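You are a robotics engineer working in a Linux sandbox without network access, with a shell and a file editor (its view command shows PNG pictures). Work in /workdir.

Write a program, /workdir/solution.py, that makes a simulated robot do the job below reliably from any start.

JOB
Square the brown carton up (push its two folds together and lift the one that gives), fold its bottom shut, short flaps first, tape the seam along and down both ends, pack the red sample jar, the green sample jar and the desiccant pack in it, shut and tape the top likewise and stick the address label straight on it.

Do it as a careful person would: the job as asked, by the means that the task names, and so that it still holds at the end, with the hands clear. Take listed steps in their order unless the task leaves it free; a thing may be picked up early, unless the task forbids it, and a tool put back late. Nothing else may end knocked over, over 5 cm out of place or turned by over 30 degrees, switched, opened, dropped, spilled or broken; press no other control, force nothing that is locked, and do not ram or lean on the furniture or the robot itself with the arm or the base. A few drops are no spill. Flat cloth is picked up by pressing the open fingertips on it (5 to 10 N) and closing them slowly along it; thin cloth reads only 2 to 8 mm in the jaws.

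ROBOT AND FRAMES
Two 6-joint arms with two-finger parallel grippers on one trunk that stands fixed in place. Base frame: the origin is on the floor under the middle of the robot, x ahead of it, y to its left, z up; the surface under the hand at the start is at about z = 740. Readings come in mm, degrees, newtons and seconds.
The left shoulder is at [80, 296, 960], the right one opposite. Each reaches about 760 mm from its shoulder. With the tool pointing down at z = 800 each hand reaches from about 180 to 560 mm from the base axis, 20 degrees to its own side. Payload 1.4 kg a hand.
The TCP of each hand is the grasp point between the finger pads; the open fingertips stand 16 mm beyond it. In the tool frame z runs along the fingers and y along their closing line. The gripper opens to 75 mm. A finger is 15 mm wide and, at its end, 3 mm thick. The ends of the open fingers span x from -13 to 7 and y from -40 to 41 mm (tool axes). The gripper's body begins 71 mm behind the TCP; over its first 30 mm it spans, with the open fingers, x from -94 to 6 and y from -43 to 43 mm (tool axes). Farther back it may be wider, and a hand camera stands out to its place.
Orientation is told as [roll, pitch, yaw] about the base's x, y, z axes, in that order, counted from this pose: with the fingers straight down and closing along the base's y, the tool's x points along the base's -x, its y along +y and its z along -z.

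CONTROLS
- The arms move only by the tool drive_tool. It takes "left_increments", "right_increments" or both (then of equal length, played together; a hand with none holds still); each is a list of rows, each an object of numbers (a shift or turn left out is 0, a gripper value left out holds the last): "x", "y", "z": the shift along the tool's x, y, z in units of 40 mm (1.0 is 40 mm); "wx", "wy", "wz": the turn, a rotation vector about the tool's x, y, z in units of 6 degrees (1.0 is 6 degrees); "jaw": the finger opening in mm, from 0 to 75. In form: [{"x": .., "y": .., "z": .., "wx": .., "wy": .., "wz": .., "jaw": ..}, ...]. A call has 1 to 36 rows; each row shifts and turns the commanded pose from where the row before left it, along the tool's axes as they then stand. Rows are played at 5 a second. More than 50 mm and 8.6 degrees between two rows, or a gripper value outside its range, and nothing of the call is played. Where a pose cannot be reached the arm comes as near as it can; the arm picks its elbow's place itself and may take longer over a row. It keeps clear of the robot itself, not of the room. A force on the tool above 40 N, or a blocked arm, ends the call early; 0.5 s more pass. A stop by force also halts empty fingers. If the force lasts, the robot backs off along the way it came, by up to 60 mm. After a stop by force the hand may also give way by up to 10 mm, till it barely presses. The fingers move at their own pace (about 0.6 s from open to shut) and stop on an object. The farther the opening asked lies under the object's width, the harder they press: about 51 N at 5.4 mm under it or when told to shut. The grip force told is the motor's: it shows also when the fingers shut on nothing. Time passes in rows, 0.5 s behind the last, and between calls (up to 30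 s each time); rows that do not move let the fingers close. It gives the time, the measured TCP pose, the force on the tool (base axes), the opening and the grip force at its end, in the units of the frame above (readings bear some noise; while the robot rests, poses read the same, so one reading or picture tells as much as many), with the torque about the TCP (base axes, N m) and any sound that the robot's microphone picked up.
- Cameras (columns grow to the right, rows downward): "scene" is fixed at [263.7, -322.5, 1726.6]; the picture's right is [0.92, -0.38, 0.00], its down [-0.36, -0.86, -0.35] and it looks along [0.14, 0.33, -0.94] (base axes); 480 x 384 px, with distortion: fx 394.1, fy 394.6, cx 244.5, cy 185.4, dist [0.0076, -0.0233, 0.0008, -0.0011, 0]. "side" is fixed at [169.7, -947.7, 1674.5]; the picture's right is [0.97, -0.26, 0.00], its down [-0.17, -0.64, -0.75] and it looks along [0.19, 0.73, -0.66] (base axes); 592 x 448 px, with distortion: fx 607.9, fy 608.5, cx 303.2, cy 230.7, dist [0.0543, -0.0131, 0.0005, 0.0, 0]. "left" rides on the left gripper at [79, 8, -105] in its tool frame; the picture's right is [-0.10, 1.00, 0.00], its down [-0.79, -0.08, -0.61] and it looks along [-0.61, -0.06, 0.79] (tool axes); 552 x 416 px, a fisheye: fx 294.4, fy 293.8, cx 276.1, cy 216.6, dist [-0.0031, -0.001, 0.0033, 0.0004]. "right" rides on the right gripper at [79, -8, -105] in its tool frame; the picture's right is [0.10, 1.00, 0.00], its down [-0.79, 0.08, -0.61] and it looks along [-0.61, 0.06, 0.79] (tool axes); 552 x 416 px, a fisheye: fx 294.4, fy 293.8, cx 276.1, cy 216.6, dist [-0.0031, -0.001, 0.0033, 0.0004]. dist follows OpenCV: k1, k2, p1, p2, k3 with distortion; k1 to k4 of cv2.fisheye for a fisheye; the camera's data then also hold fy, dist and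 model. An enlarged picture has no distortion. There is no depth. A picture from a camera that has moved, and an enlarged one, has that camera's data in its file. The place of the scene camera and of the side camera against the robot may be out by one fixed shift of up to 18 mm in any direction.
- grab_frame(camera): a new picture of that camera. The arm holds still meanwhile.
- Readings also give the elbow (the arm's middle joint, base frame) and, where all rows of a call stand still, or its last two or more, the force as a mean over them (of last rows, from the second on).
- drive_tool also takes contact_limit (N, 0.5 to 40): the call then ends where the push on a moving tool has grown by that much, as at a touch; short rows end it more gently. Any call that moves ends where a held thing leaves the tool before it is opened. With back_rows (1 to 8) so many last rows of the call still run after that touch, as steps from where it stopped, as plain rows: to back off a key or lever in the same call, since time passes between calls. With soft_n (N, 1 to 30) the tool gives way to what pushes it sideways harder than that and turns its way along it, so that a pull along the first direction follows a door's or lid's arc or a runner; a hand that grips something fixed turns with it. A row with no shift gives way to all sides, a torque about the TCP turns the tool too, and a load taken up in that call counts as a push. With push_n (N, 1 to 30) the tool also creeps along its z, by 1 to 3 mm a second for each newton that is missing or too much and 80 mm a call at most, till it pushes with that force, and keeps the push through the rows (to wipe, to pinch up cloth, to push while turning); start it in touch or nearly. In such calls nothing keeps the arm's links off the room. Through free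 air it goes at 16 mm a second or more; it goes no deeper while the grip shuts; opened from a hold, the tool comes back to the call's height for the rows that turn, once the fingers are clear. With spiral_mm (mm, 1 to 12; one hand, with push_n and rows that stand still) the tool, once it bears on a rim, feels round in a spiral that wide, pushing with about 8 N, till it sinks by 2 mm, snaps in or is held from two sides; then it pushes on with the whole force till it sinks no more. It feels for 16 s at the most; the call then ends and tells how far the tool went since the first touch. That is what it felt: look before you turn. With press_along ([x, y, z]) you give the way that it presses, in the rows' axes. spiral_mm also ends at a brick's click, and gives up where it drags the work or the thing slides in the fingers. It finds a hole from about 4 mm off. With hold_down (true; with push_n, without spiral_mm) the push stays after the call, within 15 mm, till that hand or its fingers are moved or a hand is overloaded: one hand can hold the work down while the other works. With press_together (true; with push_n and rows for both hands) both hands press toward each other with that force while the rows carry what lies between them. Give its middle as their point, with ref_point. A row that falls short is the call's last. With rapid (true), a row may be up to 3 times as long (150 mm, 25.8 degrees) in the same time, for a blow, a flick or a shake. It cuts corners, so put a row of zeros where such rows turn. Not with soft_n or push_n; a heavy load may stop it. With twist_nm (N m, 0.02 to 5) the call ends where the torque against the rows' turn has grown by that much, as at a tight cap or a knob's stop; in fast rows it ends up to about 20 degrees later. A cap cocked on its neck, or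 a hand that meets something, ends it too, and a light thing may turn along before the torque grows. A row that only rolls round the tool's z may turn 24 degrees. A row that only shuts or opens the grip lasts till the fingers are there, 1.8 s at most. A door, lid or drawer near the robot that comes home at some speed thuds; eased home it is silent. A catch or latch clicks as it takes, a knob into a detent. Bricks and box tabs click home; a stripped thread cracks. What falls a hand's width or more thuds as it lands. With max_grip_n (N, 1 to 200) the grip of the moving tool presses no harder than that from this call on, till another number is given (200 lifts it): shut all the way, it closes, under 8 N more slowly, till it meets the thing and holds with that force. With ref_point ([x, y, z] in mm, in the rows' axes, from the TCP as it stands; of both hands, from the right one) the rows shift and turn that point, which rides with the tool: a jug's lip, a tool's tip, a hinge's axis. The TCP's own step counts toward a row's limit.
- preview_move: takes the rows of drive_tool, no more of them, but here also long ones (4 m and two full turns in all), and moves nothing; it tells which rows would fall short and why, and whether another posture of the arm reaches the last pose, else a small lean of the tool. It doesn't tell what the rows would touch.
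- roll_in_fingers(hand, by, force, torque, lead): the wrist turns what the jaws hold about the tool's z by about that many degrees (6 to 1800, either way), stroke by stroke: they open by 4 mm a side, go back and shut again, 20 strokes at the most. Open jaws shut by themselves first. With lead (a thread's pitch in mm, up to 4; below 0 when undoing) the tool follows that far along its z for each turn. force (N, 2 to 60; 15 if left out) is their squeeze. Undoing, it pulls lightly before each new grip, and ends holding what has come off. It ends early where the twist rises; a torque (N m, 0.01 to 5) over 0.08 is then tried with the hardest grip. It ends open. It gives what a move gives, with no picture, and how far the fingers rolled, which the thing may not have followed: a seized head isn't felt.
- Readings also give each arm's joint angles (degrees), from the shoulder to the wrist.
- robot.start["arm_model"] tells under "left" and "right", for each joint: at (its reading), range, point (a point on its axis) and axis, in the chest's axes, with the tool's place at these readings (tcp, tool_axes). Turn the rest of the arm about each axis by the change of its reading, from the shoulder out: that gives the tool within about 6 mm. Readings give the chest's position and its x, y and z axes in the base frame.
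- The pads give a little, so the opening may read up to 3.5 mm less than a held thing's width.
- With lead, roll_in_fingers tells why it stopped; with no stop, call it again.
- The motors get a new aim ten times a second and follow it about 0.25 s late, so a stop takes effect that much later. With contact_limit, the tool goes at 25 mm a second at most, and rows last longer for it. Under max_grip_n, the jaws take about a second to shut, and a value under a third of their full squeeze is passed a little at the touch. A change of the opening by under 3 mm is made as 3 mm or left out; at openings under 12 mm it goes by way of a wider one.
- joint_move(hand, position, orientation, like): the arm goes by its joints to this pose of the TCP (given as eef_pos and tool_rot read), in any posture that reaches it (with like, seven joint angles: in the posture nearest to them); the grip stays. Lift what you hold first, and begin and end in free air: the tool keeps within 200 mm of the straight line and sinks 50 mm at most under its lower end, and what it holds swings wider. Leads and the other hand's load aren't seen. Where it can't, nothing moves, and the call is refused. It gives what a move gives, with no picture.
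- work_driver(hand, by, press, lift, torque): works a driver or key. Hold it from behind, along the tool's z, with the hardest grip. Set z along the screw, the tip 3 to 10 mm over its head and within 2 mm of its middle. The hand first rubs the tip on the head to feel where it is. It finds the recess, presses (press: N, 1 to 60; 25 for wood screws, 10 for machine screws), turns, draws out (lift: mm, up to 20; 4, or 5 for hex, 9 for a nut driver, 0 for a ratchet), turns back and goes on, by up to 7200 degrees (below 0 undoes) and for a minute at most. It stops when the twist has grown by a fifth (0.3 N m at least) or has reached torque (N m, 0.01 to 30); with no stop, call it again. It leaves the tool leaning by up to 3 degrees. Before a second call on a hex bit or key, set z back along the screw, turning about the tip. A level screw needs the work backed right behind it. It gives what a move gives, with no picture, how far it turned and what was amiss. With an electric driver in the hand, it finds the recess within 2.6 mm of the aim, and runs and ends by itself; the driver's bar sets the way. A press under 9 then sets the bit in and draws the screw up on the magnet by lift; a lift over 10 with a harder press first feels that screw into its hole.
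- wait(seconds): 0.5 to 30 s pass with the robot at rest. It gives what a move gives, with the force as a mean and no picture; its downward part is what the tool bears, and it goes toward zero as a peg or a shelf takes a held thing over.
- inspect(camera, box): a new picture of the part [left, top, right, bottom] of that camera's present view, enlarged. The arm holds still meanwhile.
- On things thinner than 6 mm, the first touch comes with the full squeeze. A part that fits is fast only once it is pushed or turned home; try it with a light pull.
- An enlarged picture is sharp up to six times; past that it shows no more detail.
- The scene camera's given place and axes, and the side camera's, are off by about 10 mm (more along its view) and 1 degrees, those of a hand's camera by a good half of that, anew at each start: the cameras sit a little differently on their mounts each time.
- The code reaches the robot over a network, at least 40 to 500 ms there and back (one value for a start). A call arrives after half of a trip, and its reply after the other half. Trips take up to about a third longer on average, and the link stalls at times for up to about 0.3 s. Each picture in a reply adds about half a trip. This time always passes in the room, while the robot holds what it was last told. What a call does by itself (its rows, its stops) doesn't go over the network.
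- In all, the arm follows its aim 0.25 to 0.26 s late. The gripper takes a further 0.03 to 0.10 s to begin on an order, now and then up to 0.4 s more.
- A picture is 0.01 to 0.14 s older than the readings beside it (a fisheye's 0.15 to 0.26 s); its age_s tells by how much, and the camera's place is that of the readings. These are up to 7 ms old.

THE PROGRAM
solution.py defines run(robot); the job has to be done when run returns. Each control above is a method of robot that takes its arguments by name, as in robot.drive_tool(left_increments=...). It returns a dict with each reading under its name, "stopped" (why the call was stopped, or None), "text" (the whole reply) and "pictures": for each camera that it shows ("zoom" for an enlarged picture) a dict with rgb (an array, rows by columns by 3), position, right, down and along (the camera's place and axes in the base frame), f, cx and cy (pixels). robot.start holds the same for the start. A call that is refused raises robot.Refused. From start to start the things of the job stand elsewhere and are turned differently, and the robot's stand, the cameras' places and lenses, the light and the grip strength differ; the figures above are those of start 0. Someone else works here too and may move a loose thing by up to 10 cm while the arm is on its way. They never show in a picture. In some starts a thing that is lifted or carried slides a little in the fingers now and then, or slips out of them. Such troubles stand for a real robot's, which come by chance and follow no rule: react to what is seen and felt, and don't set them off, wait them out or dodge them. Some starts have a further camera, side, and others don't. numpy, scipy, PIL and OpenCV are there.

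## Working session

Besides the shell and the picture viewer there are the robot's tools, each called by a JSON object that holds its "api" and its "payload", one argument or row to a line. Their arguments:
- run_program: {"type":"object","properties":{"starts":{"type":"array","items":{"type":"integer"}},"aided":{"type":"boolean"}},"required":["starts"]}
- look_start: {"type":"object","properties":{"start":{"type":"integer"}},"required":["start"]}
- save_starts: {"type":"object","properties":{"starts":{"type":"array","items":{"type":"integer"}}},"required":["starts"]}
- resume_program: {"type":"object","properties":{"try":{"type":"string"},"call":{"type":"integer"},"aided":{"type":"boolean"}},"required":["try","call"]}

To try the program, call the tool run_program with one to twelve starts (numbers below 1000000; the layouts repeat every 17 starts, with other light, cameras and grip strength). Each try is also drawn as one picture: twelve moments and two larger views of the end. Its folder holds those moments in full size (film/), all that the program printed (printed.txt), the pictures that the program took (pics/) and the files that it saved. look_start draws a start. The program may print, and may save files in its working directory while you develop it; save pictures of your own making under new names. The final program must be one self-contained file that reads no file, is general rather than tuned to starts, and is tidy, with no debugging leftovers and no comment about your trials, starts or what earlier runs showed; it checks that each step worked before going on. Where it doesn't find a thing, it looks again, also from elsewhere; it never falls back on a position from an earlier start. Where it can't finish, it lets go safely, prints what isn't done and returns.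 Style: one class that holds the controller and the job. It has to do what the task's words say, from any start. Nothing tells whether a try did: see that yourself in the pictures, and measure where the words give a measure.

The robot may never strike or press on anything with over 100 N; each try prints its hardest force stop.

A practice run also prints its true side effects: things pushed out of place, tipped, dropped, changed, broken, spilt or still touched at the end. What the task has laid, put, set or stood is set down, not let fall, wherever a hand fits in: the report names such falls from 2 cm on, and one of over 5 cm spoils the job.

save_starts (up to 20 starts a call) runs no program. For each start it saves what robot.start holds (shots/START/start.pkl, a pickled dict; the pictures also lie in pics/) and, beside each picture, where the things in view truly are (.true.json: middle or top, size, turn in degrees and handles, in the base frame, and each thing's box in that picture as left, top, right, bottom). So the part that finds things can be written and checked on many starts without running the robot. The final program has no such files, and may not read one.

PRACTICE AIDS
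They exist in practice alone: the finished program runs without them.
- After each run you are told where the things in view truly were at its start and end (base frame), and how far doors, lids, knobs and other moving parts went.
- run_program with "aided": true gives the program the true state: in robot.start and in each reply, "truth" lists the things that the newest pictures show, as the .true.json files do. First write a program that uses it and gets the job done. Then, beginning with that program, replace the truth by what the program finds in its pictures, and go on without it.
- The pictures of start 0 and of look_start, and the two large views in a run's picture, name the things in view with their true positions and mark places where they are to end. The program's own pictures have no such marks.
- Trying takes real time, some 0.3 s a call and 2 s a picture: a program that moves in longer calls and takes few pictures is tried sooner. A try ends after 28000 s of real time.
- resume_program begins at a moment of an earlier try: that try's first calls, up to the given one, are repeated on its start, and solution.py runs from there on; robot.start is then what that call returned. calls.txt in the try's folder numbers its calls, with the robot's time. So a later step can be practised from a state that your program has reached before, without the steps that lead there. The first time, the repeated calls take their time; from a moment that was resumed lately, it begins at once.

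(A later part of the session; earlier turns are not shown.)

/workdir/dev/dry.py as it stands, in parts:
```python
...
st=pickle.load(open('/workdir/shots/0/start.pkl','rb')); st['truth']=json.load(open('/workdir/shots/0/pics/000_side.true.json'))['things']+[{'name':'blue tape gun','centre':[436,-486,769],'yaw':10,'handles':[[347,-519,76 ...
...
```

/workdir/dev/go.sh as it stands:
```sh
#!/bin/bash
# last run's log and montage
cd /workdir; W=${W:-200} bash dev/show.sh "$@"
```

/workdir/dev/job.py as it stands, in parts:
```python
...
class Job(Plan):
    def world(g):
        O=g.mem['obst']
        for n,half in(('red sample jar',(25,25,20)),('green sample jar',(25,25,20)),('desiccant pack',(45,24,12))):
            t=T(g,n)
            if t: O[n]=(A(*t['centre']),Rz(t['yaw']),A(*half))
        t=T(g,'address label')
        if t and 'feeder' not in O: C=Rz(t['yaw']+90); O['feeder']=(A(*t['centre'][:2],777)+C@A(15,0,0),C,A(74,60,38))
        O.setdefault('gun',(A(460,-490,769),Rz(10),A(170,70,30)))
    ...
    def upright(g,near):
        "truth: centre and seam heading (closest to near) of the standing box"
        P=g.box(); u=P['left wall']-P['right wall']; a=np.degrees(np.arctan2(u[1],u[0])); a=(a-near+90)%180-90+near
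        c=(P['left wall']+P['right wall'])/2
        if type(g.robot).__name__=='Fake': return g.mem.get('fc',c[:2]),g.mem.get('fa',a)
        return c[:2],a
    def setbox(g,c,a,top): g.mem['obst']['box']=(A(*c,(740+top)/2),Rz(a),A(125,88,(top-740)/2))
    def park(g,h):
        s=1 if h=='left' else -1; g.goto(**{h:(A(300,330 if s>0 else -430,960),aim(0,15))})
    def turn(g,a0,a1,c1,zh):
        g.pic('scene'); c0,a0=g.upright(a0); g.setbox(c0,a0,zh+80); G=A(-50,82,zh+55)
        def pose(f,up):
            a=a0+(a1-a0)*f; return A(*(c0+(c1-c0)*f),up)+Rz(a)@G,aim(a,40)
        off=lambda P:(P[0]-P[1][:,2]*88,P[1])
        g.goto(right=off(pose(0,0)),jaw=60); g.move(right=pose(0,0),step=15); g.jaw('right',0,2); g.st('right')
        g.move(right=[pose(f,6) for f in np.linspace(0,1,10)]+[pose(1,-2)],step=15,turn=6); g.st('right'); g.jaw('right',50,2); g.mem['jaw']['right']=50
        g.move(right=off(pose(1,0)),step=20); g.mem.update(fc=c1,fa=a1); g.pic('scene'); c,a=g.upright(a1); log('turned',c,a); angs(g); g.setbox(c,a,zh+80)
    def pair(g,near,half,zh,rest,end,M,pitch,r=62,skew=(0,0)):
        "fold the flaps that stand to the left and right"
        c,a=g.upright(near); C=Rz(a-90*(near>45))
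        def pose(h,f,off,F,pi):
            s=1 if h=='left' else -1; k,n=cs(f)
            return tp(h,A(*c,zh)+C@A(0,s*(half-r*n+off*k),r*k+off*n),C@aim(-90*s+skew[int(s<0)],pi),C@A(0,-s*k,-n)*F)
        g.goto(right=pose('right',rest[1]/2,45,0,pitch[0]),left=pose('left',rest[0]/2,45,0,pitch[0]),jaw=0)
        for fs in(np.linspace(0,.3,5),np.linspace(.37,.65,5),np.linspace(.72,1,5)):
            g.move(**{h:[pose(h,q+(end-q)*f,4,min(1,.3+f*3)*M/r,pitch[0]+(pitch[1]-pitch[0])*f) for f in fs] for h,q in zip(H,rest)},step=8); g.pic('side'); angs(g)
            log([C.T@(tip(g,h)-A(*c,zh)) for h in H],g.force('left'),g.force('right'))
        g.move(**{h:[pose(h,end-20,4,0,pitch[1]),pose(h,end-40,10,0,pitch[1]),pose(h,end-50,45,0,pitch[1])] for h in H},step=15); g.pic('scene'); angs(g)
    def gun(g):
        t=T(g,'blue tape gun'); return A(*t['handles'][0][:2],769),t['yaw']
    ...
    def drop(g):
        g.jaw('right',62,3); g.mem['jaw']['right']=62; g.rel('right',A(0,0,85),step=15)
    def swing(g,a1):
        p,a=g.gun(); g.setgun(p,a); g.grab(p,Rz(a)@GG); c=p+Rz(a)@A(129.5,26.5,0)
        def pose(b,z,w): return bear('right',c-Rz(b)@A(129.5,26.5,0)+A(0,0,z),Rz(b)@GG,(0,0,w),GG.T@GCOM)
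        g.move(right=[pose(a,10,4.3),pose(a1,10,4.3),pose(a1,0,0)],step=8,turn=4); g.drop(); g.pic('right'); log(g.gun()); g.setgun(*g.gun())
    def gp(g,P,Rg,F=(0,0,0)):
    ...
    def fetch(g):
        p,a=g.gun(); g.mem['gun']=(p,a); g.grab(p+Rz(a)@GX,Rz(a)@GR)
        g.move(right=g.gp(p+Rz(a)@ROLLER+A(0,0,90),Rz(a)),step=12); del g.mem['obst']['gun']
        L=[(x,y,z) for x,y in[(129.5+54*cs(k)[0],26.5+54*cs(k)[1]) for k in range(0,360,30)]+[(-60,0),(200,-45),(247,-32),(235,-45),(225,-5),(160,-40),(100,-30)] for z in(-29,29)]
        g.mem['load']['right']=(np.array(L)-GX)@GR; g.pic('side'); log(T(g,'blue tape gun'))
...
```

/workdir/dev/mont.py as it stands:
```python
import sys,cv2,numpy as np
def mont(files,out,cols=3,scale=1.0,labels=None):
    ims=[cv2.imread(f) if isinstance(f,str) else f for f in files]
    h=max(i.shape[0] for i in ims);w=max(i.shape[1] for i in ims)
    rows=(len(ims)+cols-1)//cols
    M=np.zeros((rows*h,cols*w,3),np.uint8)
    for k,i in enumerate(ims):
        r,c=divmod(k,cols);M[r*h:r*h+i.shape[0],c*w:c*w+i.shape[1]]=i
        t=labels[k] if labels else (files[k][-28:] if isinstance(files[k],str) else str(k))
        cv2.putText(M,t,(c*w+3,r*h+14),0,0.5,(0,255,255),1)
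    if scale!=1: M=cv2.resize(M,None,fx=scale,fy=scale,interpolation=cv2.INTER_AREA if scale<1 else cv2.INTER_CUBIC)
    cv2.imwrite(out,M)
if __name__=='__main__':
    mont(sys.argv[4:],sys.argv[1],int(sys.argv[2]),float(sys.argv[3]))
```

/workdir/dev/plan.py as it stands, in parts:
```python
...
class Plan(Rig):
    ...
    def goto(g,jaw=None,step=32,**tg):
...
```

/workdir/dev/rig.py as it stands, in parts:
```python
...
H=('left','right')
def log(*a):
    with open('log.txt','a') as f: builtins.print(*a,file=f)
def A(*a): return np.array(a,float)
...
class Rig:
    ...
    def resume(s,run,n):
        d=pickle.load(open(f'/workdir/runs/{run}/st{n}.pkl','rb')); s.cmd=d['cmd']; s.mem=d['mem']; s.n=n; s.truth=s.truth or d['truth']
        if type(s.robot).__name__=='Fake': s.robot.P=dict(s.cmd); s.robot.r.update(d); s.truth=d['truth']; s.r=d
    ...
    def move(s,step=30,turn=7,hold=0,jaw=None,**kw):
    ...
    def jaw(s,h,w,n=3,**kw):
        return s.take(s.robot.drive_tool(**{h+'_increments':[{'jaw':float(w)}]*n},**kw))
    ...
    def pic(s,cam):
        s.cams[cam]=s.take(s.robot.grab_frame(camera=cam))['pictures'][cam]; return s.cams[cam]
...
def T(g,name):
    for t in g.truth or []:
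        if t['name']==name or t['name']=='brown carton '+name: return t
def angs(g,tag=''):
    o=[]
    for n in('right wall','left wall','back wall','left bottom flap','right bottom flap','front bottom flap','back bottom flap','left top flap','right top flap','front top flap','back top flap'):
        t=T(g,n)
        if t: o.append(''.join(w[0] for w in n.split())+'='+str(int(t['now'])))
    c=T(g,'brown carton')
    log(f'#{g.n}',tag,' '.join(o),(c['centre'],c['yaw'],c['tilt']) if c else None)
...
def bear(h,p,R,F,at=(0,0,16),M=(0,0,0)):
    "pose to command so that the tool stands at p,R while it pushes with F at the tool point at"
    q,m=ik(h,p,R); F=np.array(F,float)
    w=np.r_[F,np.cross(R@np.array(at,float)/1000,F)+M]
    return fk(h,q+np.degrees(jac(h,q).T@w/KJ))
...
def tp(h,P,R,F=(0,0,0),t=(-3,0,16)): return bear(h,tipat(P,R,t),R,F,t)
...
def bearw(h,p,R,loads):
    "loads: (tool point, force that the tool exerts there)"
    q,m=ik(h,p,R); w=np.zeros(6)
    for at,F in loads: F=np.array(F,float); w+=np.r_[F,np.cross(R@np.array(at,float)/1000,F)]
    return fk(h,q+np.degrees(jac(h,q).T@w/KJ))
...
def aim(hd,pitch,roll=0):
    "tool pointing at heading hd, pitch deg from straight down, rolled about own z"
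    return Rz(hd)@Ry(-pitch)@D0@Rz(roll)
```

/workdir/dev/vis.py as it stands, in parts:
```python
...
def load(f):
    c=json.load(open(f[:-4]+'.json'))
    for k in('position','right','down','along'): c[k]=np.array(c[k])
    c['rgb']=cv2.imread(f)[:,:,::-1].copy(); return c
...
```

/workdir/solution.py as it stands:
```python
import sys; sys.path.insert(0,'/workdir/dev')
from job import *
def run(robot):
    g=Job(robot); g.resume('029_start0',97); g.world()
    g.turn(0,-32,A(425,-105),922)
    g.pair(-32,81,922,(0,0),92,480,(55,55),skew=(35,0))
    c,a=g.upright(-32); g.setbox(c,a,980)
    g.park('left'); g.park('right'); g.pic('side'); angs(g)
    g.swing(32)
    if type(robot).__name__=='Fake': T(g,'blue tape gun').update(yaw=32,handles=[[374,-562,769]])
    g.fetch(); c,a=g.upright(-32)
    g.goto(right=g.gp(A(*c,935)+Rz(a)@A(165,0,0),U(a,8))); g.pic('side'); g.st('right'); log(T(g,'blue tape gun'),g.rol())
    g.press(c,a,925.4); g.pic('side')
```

View /workdir/start0/pics/000_scene.png

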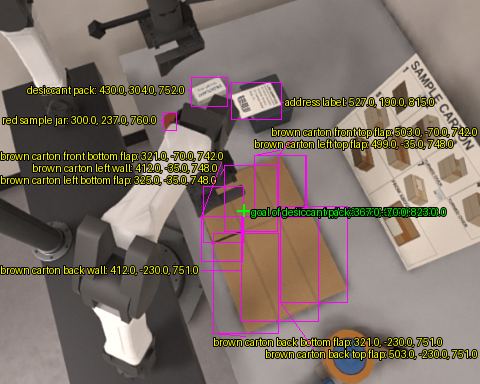

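View /workdir/start0/pics/000_side.png

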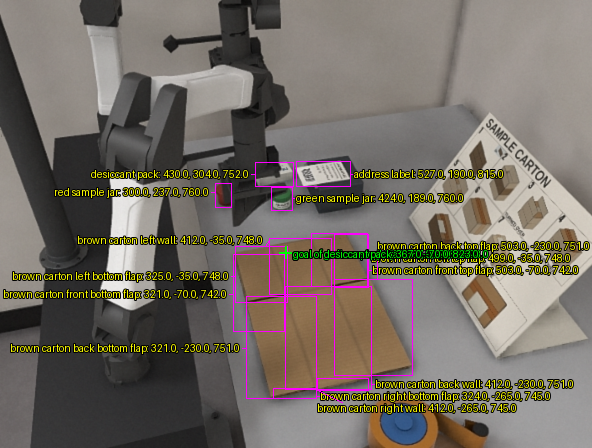

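```bash
cd /workdir; ls runs/029_start0 runs/029_start0/pics runs/029_start0/film | head -80; cat dev/show.sh; ls runs/017_start0/pics runs/019_start0/pics; tail -30 runs/029_start0/log.txt
```

```text
runs/029_start0:
calls.txt
film
film.png
log.txt
pics
printed.txt
solution.py
st70.pkl
st71.pkl
st72.pkl
st73.pkl
st74.pkl
st75.pkl
st76.pkl
st77.pkl
st78.pkl
st79.pkl
st80.pkl
st81.pkl
st82.pkl
st83.pkl
st84.pkl
st85.pkl
st86.pkl
st87.pkl
st88.pkl
st89.pkl
st90.pkl
st91.pkl
st92.pkl
st93.pkl
st94.pkl
st95.pkl
st96.pkl
st97.pkl

runs/029_start0/film:
00_62s.png
01_79s.png
02_87s.png
03_101s.png
04_101s.png
05_113s.png
06_116s.png
07_131s.png
08_140s.png
09_145s.png
10_154s.png
11_157s.png

runs/029_start0/pics:
090_side.json
090_side.png
093_scene.json
093_scene.png
102_scene.json
102_scene.png
108_side.json
108_side.png
110_side.json
110_side.png
112_side.json
112_side.png
115_scene.json
115_scene.png
117_scene.json
117_scene.png
125_scene.json
125_scene.png
#!/bin/bash
# show.sh [cols] [scale] [glob]: log + montage of the last run
rm -f /tmp/m.png; d=$(ls -d /workdir/runs/* | tail -1); echo $d; cut -c1-${W:-400} $d/log.txt; cd $d/pics; f=$(ls ${3:-*}.png | grep -v ^000); [ -n "$f" ] && python3 /workdir/dev/mont.py /tmp/m.png ${1:-3} ${2:-0.8} $f
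runs/017_start0/pics:
030_scene.json
030_scene.png
039_side.json
039_side.png
040_zoom.json
040_zoom.png
042_zoom.json
042_zoom.png
045_zoom.json
045_zoom.png
047_zoom.json
047_zoom.png
050_zoom.json
050_zoom.png
052_zoom.json
052_zoom.png

runs/019_start0/pics:
041_side.json
041_side.png
042_zoom.json
042_zoom.png
049_zoom.json
049_zoom.png
056_zoom.json
056_zoom.png
059_zoom.json
059_zoom.png
061_zoom.json
061_zoom.png
#74  t=108.8 r p=[412.6 -37.5 972.3] e=[-0.6  2.3 -4.7] er=[0.  0.5 0. ] F=[0.8 0.5 0.5] w=2.8 
#75  t=113.5 r p=[325.8 -94.9 980.5] e=[0.  0.6 5.5] er=[ 0.3 -0.4 -0.3] F=[2.2 0.4 3.7] w=2.8 
turned [ 412. -101.] 82.14668669802177
#78  rw=82 lw=82 bw=97 lbf=37 rbf=0 fbf=-2 bbf=-1 ltf=0 rtf=0 btf=0 ([491.0, -122.0, 871.0], 82.0, 90)
goal in collision right {'table': 230.0, 'red sample jar': 492.0, 'green sample jar': 454.0, 'desiccant pack': 559.0, 'feeder': 414.0, 'gun': 188.0, 'box': 11.0, 'arm': 497.0, 'trunk': 110.0}
#82  rw=83 lw=83 bw=96 lbf=59 rbf=35 fbf=-7 bbf=-2 ltf=0 rtf=0 ftf=1 ([491.0, -115.0, 871.0], 84.0, 90)
[array([-0.9, 87.2, 51.2]), array([ -0.7, -68. ,  38.7])] [0.4 5.4 3.3] [ 2.2 -5.3  9.4]
#84  rw=87 lw=87 bw=92 lbf=104 rbf=85 fbf=-1 bbf=-1 ltf=0 rtf=0 ftf=0 ([492.0, -112.0, 871.0], 83.0, 90)
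[array([ 2. , 63.1, 14.8]), array([ -2.4, -55.7,   2.2])] [-0.8  2.1  4.3] [1.1 0.4 4.4]
#86  rw=87 lw=87 bw=92 lbf=140 rbf=140 fbf=-1 bbf=-1 ltf=0 rtf=0 btf=0 ([492.0, -113.0, 871.0], 83.0, 90)
[array([ -4.4,  70.2, -39.7]), array([ -5.5, -67.4, -34.8])] [-1.7 -3.   2. ] [1.  2.1 3. ]
#88  rw=87 lw=87 bw=92 lbf=74 rbf=87 fbf=-1 bbf=-1 ltf=0 rtf=0 btf=0 ([491.0, -112.0, 871.0], 83.0, 90)
#93  t=149.4 r p=[ 325.9 -107.8  975.6] e=[-1.2  0.5 -1.4] er=[ 0.2 -0.2 -0.1] F=[2.4 1.4 1.6] w=2.8 
#94  t=154.1 r p=[387.1 -25.3 977.3] e=[-2.9  2.7  2.3] er=[1.  0.6 0.5] F=[1.7 1.2 2.7] w=2.8 
turned [ 426. -122.] 2.447048642323608
#97  rw=87 lw=87 bw=92 lbf=74 rbf=79 fbf=-1 bbf=-1 ltf=0 rtf=0 ftf=1 btf=0 ([426.0, -204.0, 871.0], 3.0, 90)
UNREACHABLE right [ 432.  -262.7  990.7] [ -11.1   30.8   71.7   95.9   37.2 -112.7]
```

```bash
cd /workdir; python3 dev/mont.py /tmp/m.png 3 0.9 runs/019_start0/pics/0{42,49,56,59,61}_zoom.png runs/017_start0/pics/040_zoom.png; cat runs/029_start0/calls.txt | tail -5; python3 -c "
import json
print(json.dumps(json.load(open('shots/0/pics/000_side.true.json')))[:3000])"
```

```text
93 149.4 s drive_tool
94 154.1 s drive_tool
95 155.5 s drive_tool
96 157.0 s drive_tool
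97 157.1 s grab_frame
{"time_s": 0.0, "things": [{"name": "brown carton", "centre": [412.0, -70.0, 742.0], "size": [230.0, 101.0, 4.0], "yaw": -90.0, "tilt": 0, "foot_top_z": [740.0, 743.0]}, {"name": "red sample jar", "centre": [300.0, 237.0, 760.0], "size": [50.0, 50.0, 40.0], "yaw": 121.0, "tilt": 0, "foot_top_z": [740.0, 780.0], "box": [215, 183, 231, 207]}, {"name": "brown carton inside", "top": [367.0, -70.0, 823.0], "size": [218.0, 148.0], "yaw": -90.0}, {"name": "green sample jar", "centre": [424.0, 189.0, 760.0], "size": [50.0, 50.0, 40.0], "yaw": -6.0, "tilt": 0, "foot_top_z": [740.0, 780.0], "box": [271, 187, 292, 210]}, {"name": "desiccant pack", "centre": [430.0, 304.0, 752.0], "size": [90.0, 48.0, 24.0], "yaw": -174.0, "tilt": 0, "foot_top_z": [740.0, 764.0], "box": [255, 162, 293, 186]}, {"name": "address label", "centre": [527.0, 190.0, 815.0], "size": [76.0, 114.0, 0.0], "yaw": -90.0, "tilt": 0, "foot_top_z": [814.0, 816.0], "box": [296, 161, 350, 186]}, {"name": "brown carton left bottom flap", "centre": [325.0, -35.0, 748.0], "handles": [[292.0, -61.0, 749.0]], "moves": "turns", "axis": [0.0, -1.0, 0.03], "pivot": [365.0, -35.0, 748.0], "now": 0.0, "shut_open": [90.0, 0.0], "box": [235, 246, 287, 302]}, {"name": "brown carton front bottom flap", "centre": [321.0, -70.0, 742.0], "handles": [[288.0, -33.0, 742.0]], "moves": "turns", "axis": [0.0, 1.0, 0.0], "pivot": [361.0, -70.0, 742.0], "now": 0.0, "shut_open": [90.0, 0.0], "box": [233, 254, 284, 331]}, {"name": "brown carton left wall", "centre": [412.0, -35.0, 748.0], "moves": "turns", "axis": [-1.0, 0.0, 0.0], "pivot": [412.0, -115.0, 749.0], "now": 2.0, "shut_open": [90.0, 0.0], "box": [269, 238, 331, 294]}, {"name": "brown carton back bottom flap", "centre": [321.0, -230.0, 751.0], "handles": [[288.0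, -267.0, 751.0]], "moves": "turns", "axis": [0.0, -1.0, 0.0], "pivot": [361.0, -230.0, 751.0], "now": 0.0, "shut_open": [90.0, 0.0], "box": [246, 296, 316, 398]}, {"name": "brown carton right bottom flap", "centre": [324.0, -265.0, 745.0], "handles": [[292.0, -239.0, 744.0]], "moves": "turns", "axis": [0.0, 1.0, -0.03], "pivot": [365.0, -265.0, 745.0], "now": -0.0, "shut_open": [90.0, 0.0], "box": [273, 388, 316, 398]}, {"name": "brown carton back wall", "centre": [412.0, -230.0, 751.0], "moves": "turns", "axis": [-1.0, 0.0, 0.0], "pivot": [412.0, -345.0, 749.0], "now": 178.0, "shut_open": [90.0, 0.0], "box": [285, 286, 371, 389]}, {"name": "brown carton left top flap", "centre": [499.0, -35.0, 748.0], "handles": [[532.0, -35.0, 748.0]], "moves": "turns", "axis": [0.0, 1.0, -0.03], "pivot": [459.0, -35.0, 748.0], "now": 0.0, "shut_open": [90.0, 0.0], "box": [311, 233, 367, 286]}, {"name": "brown carton front top flap", "centre": [503.0, -70.0, 742.0], "handles": [[536.0, -70.0, 742.0]], "moves": "turns", "axis": [0.0, -1.0, 0.0], "pivot": [463.0, -70.0, 742.0], "now": 0.0, "shut_open": [90.0, 0.0], "box": [334, 234, 368, 287]}, {"name": "brown carton right wall", "centre": [412.0, -265.0, 745.0], "
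```

View /tmp/m.png

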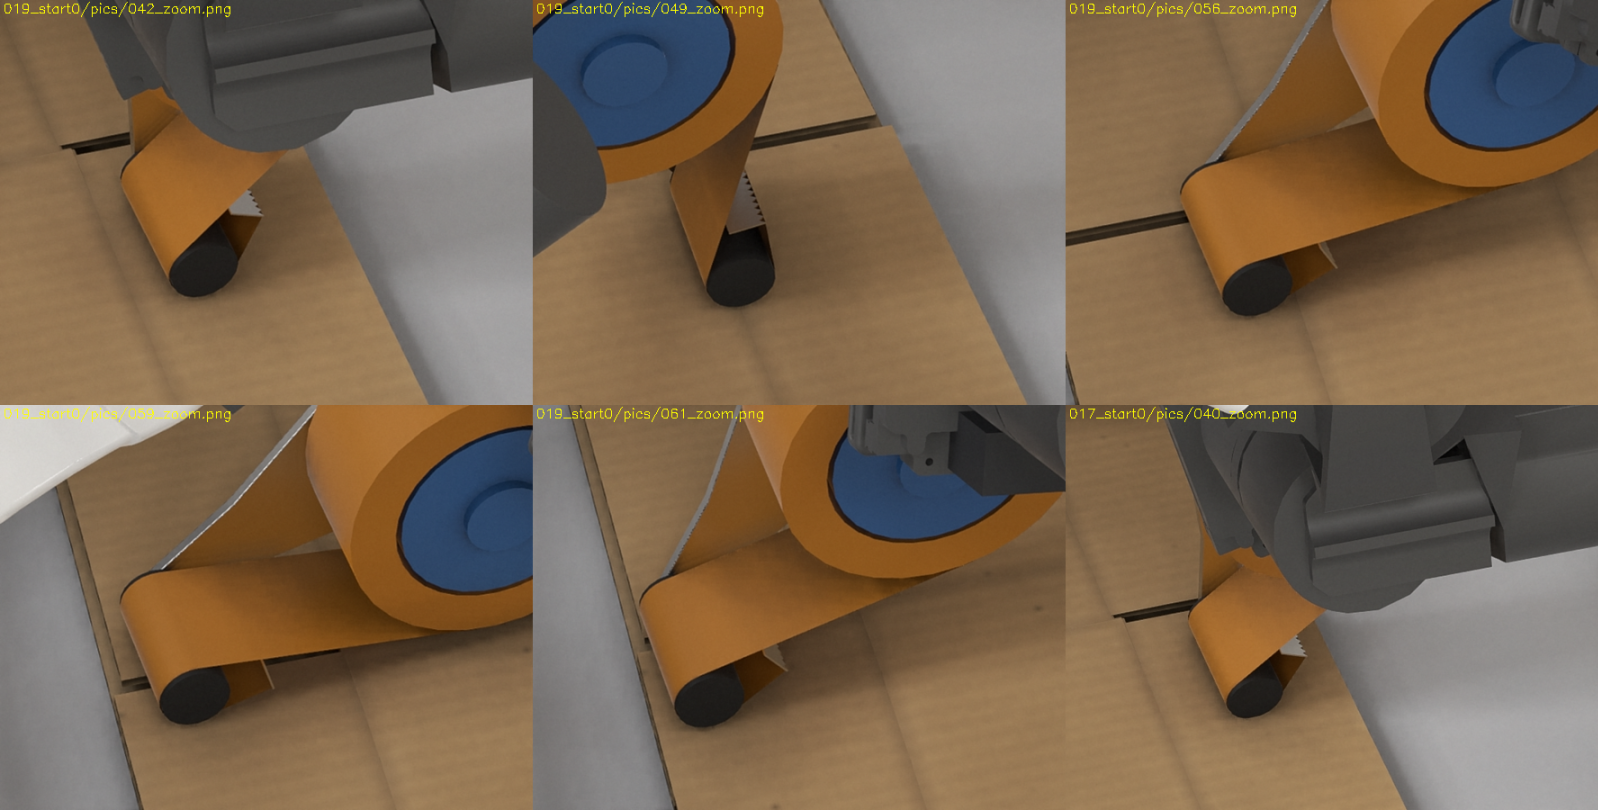

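```bash
cd /workdir; python3 - <<'E'
import re
s=open('dev/job.py').read()
old=s[s.index("    def turn(g"):s.index("    def pair(g")]
new='''    def turn(g,a0,a1,c1,zh):
        g.pic('scene'); c0,a0=g.upright(a0); g.setbox(c0,a0,zh+80)
        def pose(f,up,k):
            a=a0+(a1-a0)*f; return A(*(c0+(c1-c0)*f),up)+Rz(a)@A(k[1],k[2],zh+55),aim(a+k[4],k[3])
        off=lambda P:(P[0]+A(0,0,55)-P[1][:,2]*20,P[1])
        K=[(h,x,y,p,r) for h in H for x in(-50,-25,0,25) for y in(82,-82) for p in(20,30,40,50,60) for r in(0,180)]
        sc=lambda k:min(min(ik(k[0],*P)[1] for P in[pose(f,6,k) for f in np.linspace(0,1,6)]+[off(pose(f,0,k)) for f in(0,1)]),15)-abs(k[1])/50
        k=max(K,key=sc); h=k[0]; log('turn by',k,sc(k))
        g.goto(**{h:off(pose(0,0,k))},jaw=60); g.move(**{h:pose(0,0,k)},step=15); g.jaw(h,0,2); g.st(h)
        g.move(**{h:[pose(f,6,k) for f in np.linspace(0,1,10)]+[pose(1,-2,k)]},step=15,turn=6); g.st(h); g.jaw(h,50,2); g.mem['jaw'][h]=50
        g.move(**{h:off(pose(1,0,k))},step=20); g.mem.update(fc=c1,fa=a1); g.pic('scene'); c,a=g.upright(a1); log('turned',c,a); angs(g); g.setbox(c,a,zh+80)
'''
open('dev/job.py','w').write(s.replace(old,new))
E
python3 dev/dry.py; grep -i -E "coll|turn by|UNRE|ROUTE" /tmp/dry/log.txt
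```

```text
#118  rw=87 lw=87 bw=92 lbf=74 rbf=79 fbf=-1 bbf=-1 ltf=0 rtf=0 ftf=1 btf=0 ([426.0, -204.0, 871.0], 3.0, 90)
    try: runpy.run_path('/workdir/solution.py')['run'](f)
         ~~~~~~~~~~~~~~~~~~~~~~~~~~~~~~~~~~~~~~~~~~~~~^^^
  File "/workdir/solution.py", line 9, in run
    g.swing(32)
    ~~~~~~~^^^^
  File "/workdir/dev/job.py", line 97, in swing
    p,a=g.gun(); g.setgun(p,a); g.grab(p,Rz(a)@GG); c=p+Rz(a)@A(129.5,26.5,0)
        ~~~~~^^
  File "/workdir/dev/job.py", line 90, in gun
    t=T(g,'blue tape gun'); return A(*t['handles'][0][:2],769),t['yaw']
                                      ~^^^^^^^^^^^
TypeError: 'NoneType' object is not subscriptable

calls 21 margins {'left': np.float64(21.82226178961949), 'right': np.float64(15.882359190145735)}
turn by ('left', 0, 82, 40, 0) 15.0
goal in collision left {'table': 224.0, 'red sample jar': 246.0, 'green sample jar': 304.0, 'desiccant pack': 343.0, 'feeder': 263.0, 'gun': 435.0, 'box': 35.0, 'arm': -44.0, 'trunk': 104.0}
```

```bash
cd /workdir; python3 - <<'E'
s=open('dev/job.py').read()
s=s.replace("""        g.goto(**{h:off(pose(0,0,k))},jaw=60)""","""        g.park(H[h=='left']); g.goto(**{h:off(pose(0,0,k))},jaw=60)""")
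s=s.replace("""        t=T(g,'blue tape gun'); return A(*t['handles'][0][:2],769),t['yaw']""","""        t=T(g,'blue tape gun')
        if t and 'handles' in t and type(g.robot).__name__!='Fake': g.mem['gunat']=(A(*t['handles'][0][:2],769),t['yaw'])
        else: log('gun not seen',t)
        return g.mem.get('gunat',(A(347,-519,769),10))""")
s=s.replace("g.drop(); g.pic('right'); log(g.gun())","g.drop(); g.mem['gunat']=(c-Rz(a1)@A(129.5,26.5,0),a1); g.pic('right'); log(g.gun())")
open('dev/job.py','w').write(s)
s=open('solution.py').read()
s=s.replace("""    if type(robot).__name__=='Fake': T(g,'blue tape gun').update(yaw=32,handles=[[374,-562,769]])\n""","")
open('solution.py','w').write(s)
E
python3 dev/dry.py; grep -i -E "coll|turn by|UNRE|ROUTE" /tmp/dry/log.txt
```

```text
calls 41 margins {'left': np.float64(21.822261789619574), 'right': np.float64(18.48486824708891)}
turn by ('left', 0, 82, 40, 0) 15.0
```

{"api": "resume_program", "payload": {
  "try": "029_start0",
  "call": 97,
  "aided": true
}}

```text
start 0: the program ran to its end; ended at 249 s after 41 calls; force stops 0; side effects: parcel gun is still touched; parcel left bottom is still touched; parcel right bottom is still touched; picture: runs/030_start0/film.png
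truly, at the start (base frame, mm): brown carton middle [412.0, -70.0, 742.0], turned -90.0 degrees; red sample jar middle [300.0, 237.0, 760.0], turned 121.0 degrees; brown carton inside top [367.0, -70.0, 823.0], turned -90.0 degrees; green sample jar middle [424.0, 189.0, 760.0], turned -6.0 degrees; desiccant pack middle [430.0, 304.0, 752.0], turned -174.0 degrees; address label middle [527.0, 190.0, 815.0], turned -90.0 degrees; brown carton left bottom flap middle [325.0, -35.0, 748.0], turned to 0.0 degrees (shut 90.0, open 0.0); brown carton front bottom flap middle [321.0, -70.0, 742.0], turned to 0.0 degrees (shut 90.0, open 0.0); brown carton left wall middle [412.0, -35.0, 748.0], turned to 2.0 degrees (shut 90.0, open 0.0); brown carton back bottom flap middle [321.0, -230.0, 751.0], turned to 0.0 degrees (shut 90.0, open 0.0); brown carton right bottom flap middle [324.0, -265.0, 745.0], turned to -0.0 degrees (shut 90.0, open 0.0); brown carton back wall middle [412.0, -230.0, 751.0], turned to 178.0 degrees (shut 90.0, open 0.0); brown carton left top flap middle [499.0, -35.0, 748.0], turned to 0.0 degrees (shut 90.0, open 0.0); brown carton front top flap middle [503.0, -70.0, 742.0], turned to 0.0 degrees (shut 90.0, open 0.0); brown carton right wall middle [412.0, -265.0, 745.0], turned to 2.0 degrees (shut 90.0, open 0.0); brown carton back top flap middle [503.0, -230.0, 751.0], turned to 0.0 degrees (shut 90.0, open 0.0)
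truly, at the end (base frame, mm): brown carton middle [316.0, -128.0, 871.0], turned -23.0 degrees; red sample jar middle [300.0, 237.0, 760.0], turned 121.0 degrees; brown carton inside top [348.0, -53.0, 916.0], turned -23.0 degrees; green sample jar middle [424.0, 189.0, 760.0], turned -6.0 degrees; desiccant pack middle [430.0, 304.0, 752.0], turned -174.0 degrees; address label middle [527.0, 190.0, 815.0], turned -90.0 degrees; brown carton left bottom flap middle [276.0, -23.0, 900.0], turned to 116.9 degrees (shut 90.0, open 0.0); blue tape gun middle [619.0, -181.0, 1085.0], turned -56.0 degrees; brown carton back wall middle [386.0, 20.0, 871.0], turned to 92.4 degrees (shut 90.0, open 0.0); brown carton left wall middle [243.0, -8.0, 871.0], turned to 87.6 degrees (shut 90.0, open 0.0); brown carton back top flap middle [385.0, 17.0, 780.0], turned to 4.9 degrees (shut 90.0, open 0.0); brown carton left top flap middle [243.0, -8.0, 784.0], turned to -0.1 degrees (shut 90.0, open 0.0); brown carton right bottom flap middle [422.0, -83.0, 921.0], turned to 85.7 degrees (shut 90.0, open 0.0); brown carton back bottom flap middle [386.0, 20.0, 963.0], turned to 0.5 degrees (shut 90.0, open 0.0); brown carton front top flap middle [315.0, -130.0, 780.0], turned to -2.5 degrees (shut 90.0, open 0.0); brown carton front bottom flap middle [316.0, -127.0, 963.0], turned to 1.2 degrees (shut 90.0, open 0.0)
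truly, parts that move: brown carton left bottom flap turns from 90 (shut) to 0 (open) degrees: 0 at the start, 0 to 140.8 on the way, 116.9 at the end; brown carton front bottom flap turns from 90 (shut) to 0 (open) degrees: 0 at the start, -7.2 to 8.6 on the way, 1.2 at the end; brown carton left wall turns from 90 (shut) to 0 (open) degrees: 2 at the start, 2 to 89.7 on the way, 87.6 at the end; brown carton back bottom flap turns from 90 (shut) to 0 (open) degrees: 0 at the start, -4 to 11 on the way, 0.5 at the end; brown carton right bottom flap turns from 90 (shut) to 0 (open) degrees: -0 at the start, -0 to 140.4 on the way, 85.7 at the end; brown carton back wall turns from 90 (shut) to 0 (open) degrees: 178 at the start, 90.3 to 178 on the way, 92.4 at the end; brown carton left top flap turns from 90 (shut) to 0 (open) degrees: 0 at the start, -0.1 to 0 on the way, -0.1 at the end; brown carton front top flap turns from 90 (shut) to 0 (open) degrees: 0 at the start, -16.6 to 1.2 on the way, -2.5 at the end
```

```bash
cd /workdir; bash dev/go.sh 4 0.65
```

```text
/workdir/runs/030_start0
turn by ('left', 0, 82, 40, 0) 15.0
#102  t=169.7 l p=[421.4 -40.9 971.2] e=[-1.1 -0.8 -5.8] er=[0.4 0.6 0.2] F=[ 0.1 -1.2  0.2] w=2.8 
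#103  t=172.5 l p=[467.2 -34.2 978.3] e=[-1.3  1.3  3.3] er=[0.1 0.  0.6] F=[ 1.3 -1.7  2.4] w=2.8 
turned [ 425.5 -107. ] -27.552811576717772
#106  rw=87 lw=87 bw=92 lbf=74 rbf=77 fbf=-1 bbf=0 ltf=0 btf=0 ([385.0, -178.0, 871.0], -27.0, 90)
#110  rw=89 lw=89 bw=90 lbf=74 rbf=77 fbf=8 bbf=10 ltf=0 ftf=0 btf=1 ([390.0, -177.0, 871.0], -28.0, 90)
[array([ 3. , 75.7, 54. ]), array([ -5.2, -76.4,  35.7])] [9.3 7.5 6.5] [ -5.7 -10.    1.2]
#112  rw=89 lw=89 bw=90 lbf=74 rbf=77 fbf=4 bbf=10 ltf=0 ftf=-5 btf=6 ([394.0, -170.0, 871.0], -29.0, 90)
[array([13.7, 86.3, 27.6]), array([ -9.3, -70.1,   8.4])] [ 5.1 11.8  7.7] [ -8.9 -14.   11. ]
#114  rw=89 lw=89 bw=90 lbf=74 rbf=77 fbf=1 bbf=11 rtf=0 ftf=-16 btf=17 ([402.0, -156.0, 868.0], -29.0, 90)
[array([ 22.4, 104.5,   6.8]), array([  6.8, -55.7,   0. ])] [ 3.6 17.  11.9] [-12.3 -14.4  22.5]
#116  rw=88 lw=88 bw=92 lbf=74 rbf=74 fbf=1 bbf=2 rtf=0 ftf=-4 btf=5 ([371.0, -167.0, 915.0], -32.0, 90)
#119  rw=87 lw=87 lbf=74 rbf=74 fbf=1 ltf=0 rtf=0 ftf=-1 ([406.0, -179.0, 871.0], -24.0, 90)
#121  t=207.6 r p=[ 348.5 -520.2  773.9] e=[ 1.5 -1.2  4.9] er=[-0.7 -0.1 -0. ] F=[-0.5  1.3  0.3] w=62.1 
#122  t=209.2 r p=[ 351.1 -522.3  774.3] e=[ 4.1 -3.3  5.3] er=[-1.  -0.9 -0.3] F=[ 0.7 -0.5  1.9] w=21.8 
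(array([ 375., -553.,  769.]), 35.0)
#128  t=225.2 r p=[ 405.4 -534.9  774.6] e=[ 1.7 -2.   5.6] er=[-0.9 -0.4  0.1] F=[ 0.3 -0.2  1.3] w=61.8 
#129  t=226.8 r p=[ 407.1 -537.6  774.4] e=[ 3.4 -4.7  5.4] er=[-1.4 -0.9 -0.2] F=[-0.6  0.8  1.8] w=21.8 
{'name': 'blue tape gun', 'centre': [431.0, -473.0, 845.0], 'size': [307.0, 125.0, 58.0], 'yaw': 38.0, 'tilt': 2, 'foot_top_z': [813.0, 877.0], 'handles': [[368.0, -545.0, 845.0]]}
#132 OFF after transit t=237.5 r p=[ 593.3 -172.  1140.3] e=[ -4.4  -0.9 -30.3] er=[-0.9  6.8 -1.6] F=[-10.3   1.2  -9.3] w=21.8 
#133  t=237.5 r p=[ 593.3 -172.  1140.3] e=[ -4.4  -0.9 -30.3] er=[-0.9  6.8 -1.6] F=[-10.3   1.2  -9.3] w=21.8 
{'name': 'blue tape gun', 'centre': [619.0, -180.0, 1084.0], 'size': [307.0, 125.0, 58.0], 'yaw': -57.0, 'tilt': 84, 'foot_top_z': [920.0, 1247.0], 'handles': [[594.0, -160.0, 1173.0]]} [ 589.8 -170.5
#137  t=248.4 l p=[329.9 -26.6 861.1] e=[  9.3 -10.4  11.6] er=[-3.  -2.6  0.3] F=[ 0.5 -0.5  3.2] w=60.0 
#137  lw=87 bw=92 lbf=116 rbf=85 fbf=1 bbf=0 ltf=0 ftf=-2 btf=4 ([316.0, -128.0, 871.0], -23.0, 90)
```

View /tmp/m.png

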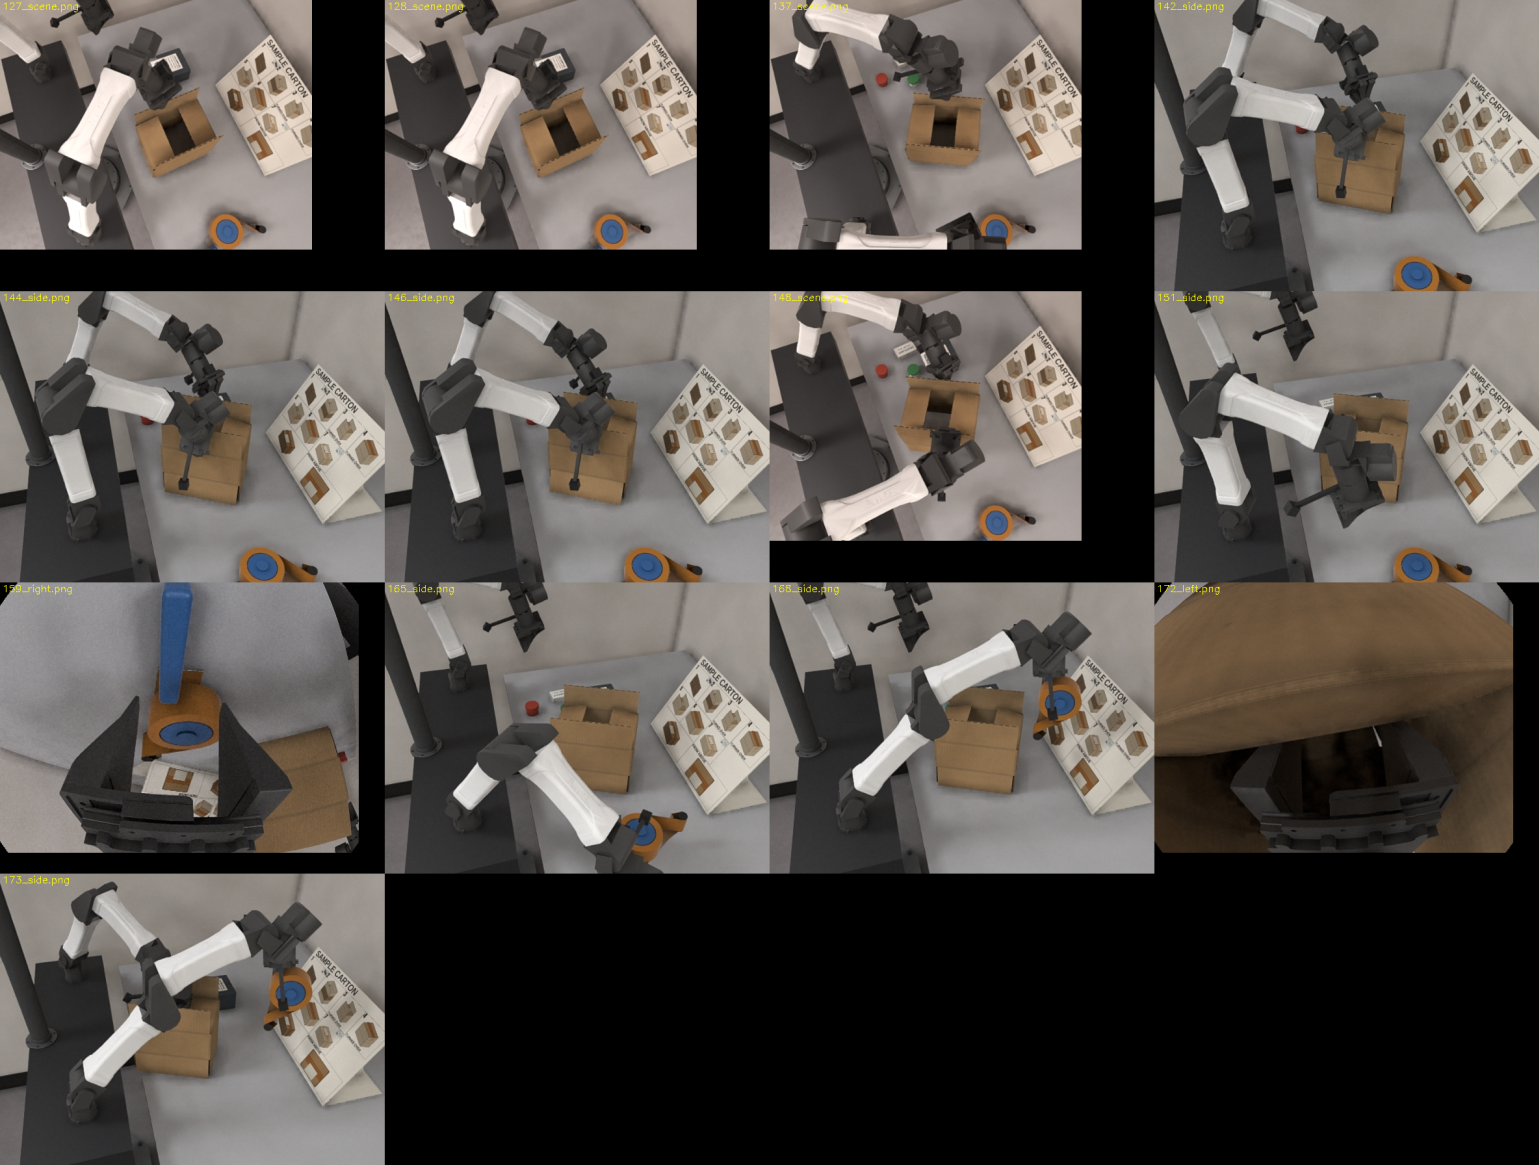

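```bash
cd /workdir
cat > /tmp/t.py <<'E'
import sys; sys.path.insert(0,'/workdir/dev')
from job import *
for zh in(922,844):
  for c in(A(412,-101),A(450,-110)):
    for pitch in(40,50,60,70,80):
        def pose(a,f,u=92,c=c):
            C=Rz(a); B=Rx(-f); return A(*c,zh)+C@(A(0,-80,0)+B@A(u,-1.7,55)),C@B@aim(180,pitch)
        print(zh,c,pitch,[int(ik('left',*pose(*k))[1]) for k in((85,0,150),(85,0),(85,35),(85,75),(85,42),(115,42),(145,42),(145,42,150))],ik('left',*pose(85,75))[0],ik('left',*pose(145,42))[0])
    print([int(ik('right',A(*c,z)+Rz(85)@A(0,60,0),aim(-5,p))[1]) for z in(zh-10,zh+60,zh+110) for p in(0,10)])
E
python3 /tmp/t.py
```

```text
922 [ 412. -101.] 40 [2, -9, 54, 28, 52, 59, 39, 37] [ 42.8  22.6 137.9 -59.   86.9 -80.9] [ 62.8  21.7  96.2  32.1 138.9  -2. ]
922 [ 412. -101.] 50 [16, 11, 53, 25, 51, 49, 40, 36] [ 37.7  23.4 138.9 -62.2  72.  -81.6] [ 63.3  14.4 111.3   9.7 137.9 -12.6]
922 [ 412. -101.] 60 [27, 32, 44, 23, 47, 41, 43, 38] [ 32.6  25.4 138.  -64.6  57.1 -81.8] [ 63.2   9.7 124.4 -12.5 134.8 -22.7]
922 [ 412. -101.] 70 [20, 23, 33, 21, 34, 35, 39, 29] [ 28.1  28.7 135.2 -66.4  42.7 -81.4] [ 62.4   7.9 135.2 -33.9 129.5 -31.3]
922 [ 412. -101.] 80 [10, 15, 22, 19, 23, 31, 31, 19] [ 24.4  32.9 130.7 -68.3  29.1 -79.8] [ 60.8   9.3 143.8 -54.4 122.2 -37.7]
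[21, 31, 5, 15, -7, 3]
922 [ 450. -110.] 40 [-32, -44, 52, 32, 50, 66, 41, 39] [ 39.8  27.5 129.1 -55.2  83.9 -81.5] [ 58.8  26.6  89.7  29.9 136.8  -7.1]
922 [ 450. -110.] 50 [-16, -23, 52, 30, 50, 57, 43, 40] [ 35.1  28.3 129.8 -57.9  69.5 -82. ] [ 59.   19.4 105.4   7.5 134.8 -17. ]
922 [ 450. -110.] 60 [0, -1, 43, 28, 45, 49, 47, 43] [ 30.6  30.4 128.5 -59.8  55.1 -82.2] [ 58.6  14.9 118.5 -14.  130.8 -25.9]
922 [ 450. -110.] 70 [18, 22, 32, 26, 33, 43, 45, 33] [ 26.6  33.5 125.3 -61.1  41.2 -81.7] [ 57.5  13.2 129.1 -34.2 124.9 -33.2]
922 [ 450. -110.] 80 [10, 15, 21, 25, 22, 35, 34, 25] [ 23.3  37.8 120.4 -62.7  28.1 -80.1] [ 55.7  14.4 137.3 -53.4 117.2 -38.6]
[17, 29, 1, 13, -15, 0]
844 [ 412. -101.] 40 [27, 21, 54, 10, 52, 50, 39, 37] [ 42.8  41.3 137.4 -77.2  86.9 -80.9] [ 62.8  28.1 105.9  15.9 138.9  -2. ]
844 [ 412. -101.] 50 [35, 40, 53, 7, 51, 41, 40, 36] [ 37.7  42.5 138.  -80.4  72.  -81.6] [ 63.3  23.2 119.7  -7.5 137.9 -12.6]
844 [ 412. -101.] 60 [30, 32, 44, 5, 47, 35, 43, 32] [ 32.6  44.4 136.5 -82.1  57.1 -81.8] [ 63.2  21.6 131.3 -31.3 134.8 -22.7]
844 [ 412. -101.] 70 [20, 23, 33, 5, 34, 25, 33, 22] [ 28.1  47.  133.2 -82.7  42.7 -81.4] [ 62.4  23.6 140.3 -54.6 129.5 -31.3]
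844 [ 412. -101.] 80 [10, 15, 22, 4, 23, 10, 11, 4] [ 24.4  50.3 128.1 -83.1  29.1 -79.8] [ 60.8  29.1 146.5 -76.9 122.2 -37.7]
[36, 47, 22, 33, 12, 22]
844 [ 450. -110.] 40 [-2, -14, 52, 16, 50, 58, 41, 39] [ 39.8  43.9 128.7 -71.1  83.9 -81.5] [ 58.8  32.6  99.4  14.2 136.8  -7.1]
844 [ 450. -110.] 50 [12, 4, 52, 14, 50, 50, 43, 40] [ 35.1  45.  128.9 -73.7  69.5 -82. ] [ 59.   27.7 113.5  -8.9 134.8 -17. ]
844 [ 450. -110.] 60 [26, 23, 43, 13, 45, 43, 47, 37] [ 30.6  46.9 127.1 -75.   55.1 -82.2] [ 58.6  26.  124.9 -31.5 130.8 -25.9]
844 [ 450. -110.] 70 [19, 23, 32, 12, 33, 30, 34, 28] [ 26.6  49.6 123.4 -75.3  41.2 -81.7] [ 57.5  27.4 133.7 -53.1 124.9 -33.2]
844 [ 450. -110.] 80 [10, 15, 21, 12, 22, 15, 14, 7] [ 23.3  53.1 117.9 -75.6  28.1 -80.1] [ 55.7  31.9 139.7 -73.3 117.2 -38.6]
[33, 45, 19, 30, 8, 20]
```

```bash
cd /workdir; python3 - <<'E'
s=open('dev/job.py').read()
new='''    def tuck(g,zh,a1,c1):
        "hold the short flaps down, roll the far long flap over them, turn the box"
        c,a=g.upright(90); C=Rz(a); g.setbox(c,a,zh+80)
        def pin(f,u=90,F=0,c=c,a=a,up=0):
            C=Rz(a); B=Rx(-f); return bearw('left',A(*c,zh+up)+C@(A(0,-80,0)+B@A(u,-1.7,55)),C@B@aim(180,68),[((0,0,0),A(0,0,-F)+C@B@A(0,F*0,0))]) if not F else bear('left',A(*c,zh+up)+C@(A(0,-80,0)+B@A(u,-1.7,55)),C@B@aim(180,68),(0,0,-F),(0,0,0),C@A(-.4+F*.055*np.sin(np.radians(f)),0,0))
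        wed=lambda z,p,F=0,v=55:tp('right',A(*c,z)+C@A(0,v,0),aim(a-90,p),(0,0,-F))
        g.goto(left=pin(0,170),right=wed(zh+110,20,v=30),jaw={'left':50,'right':75})
        g.move(right=[wed(zh+60,8,v=45),wed(zh+30,4),wed(zh-24,4,6)],step=12); g.pic('scene'); g.st('right'); angs(g)
        g.move(left=pin(0),step=15); g.jaw('left',0,2); g.mem['jaw']['left']=0; g.st('left')
        g.move(left=[pin(f,F=5) for f in(0,10,20,31)],turn=4,step=8); g.pic('side'); g.st('left'); angs(g)
        g.move(left=[pin(f,F=5) for f in(34,40,50)],right=[wed(zh+10,6),wed(zh+55,10,v=50),wed(zh+110,20,v=35)],turn=5,step=15); g.pic('side'); angs(g)
        g.goto(right=(A(*c,zh+80)+A(-60,-230,0),aim(30,25)))
        g.move(left=[pin(f,F=5) for f in(60,76)],turn=4,step=8); g.pic('side'); g.st('left'); angs(g)
        g.move(left=[pin(60,F=3),pin(40)],turn=6); g.pic('side'); angs(g)
        g.move(left=[pin(40,c=c+(c1-c)*f,a=a+(a1-a)*f,up=8) for f in np.linspace(0,1,6)]+[pin(40,c=c1,a=a1,up=-2)],turn=5,step=15); g.jaw('left',30,2); g.mem['jaw']['left']=30
        g.move(left=pin(40,170,c=c1,a=a1),step=20); g.mem.update(fc=c1,fa=a1-180); g.pic('scene'); c,a=g.upright(a1-180); log('turned',c,a); angs(g); g.setbox(c,a,zh+80)
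    def gun(g):'''
s=s.replace("    def gun(g):",new)
open('dev/job.py','w').write(s)
E
cat > solution.py <<'E'
import sys; sys.path.insert(0,'/workdir/dev')
from job import *
def run(robot):
    g=Job(robot); g.resume('029_start0',88); g.world(); g.mem.update(fc=A(412,-101),fa=83)
    g.tuck(922,145,A(430,-105))
    g.pair(-35,81,922,(38,0),92,480,(55,55),skew=(35,0))
E
python3 dev/dry.py; grep -i -E "coll|turn by|UNRE|ROUTE" /tmp/dry/log.txt
```

```text
calls 29 margins {'left': np.float64(17.714384927735978), 'right': np.float64(8.925820089046056)}
goal in collision left {'table': 219.0, 'red sample jar': 232.0, 'green sample jar': 203.0, 'desiccant pack': 265.0, 'feeder': 164.0, 'gun': 431.0, 'box': 3.0, 'arm': 191.0, 'trunk': 99.0}
```

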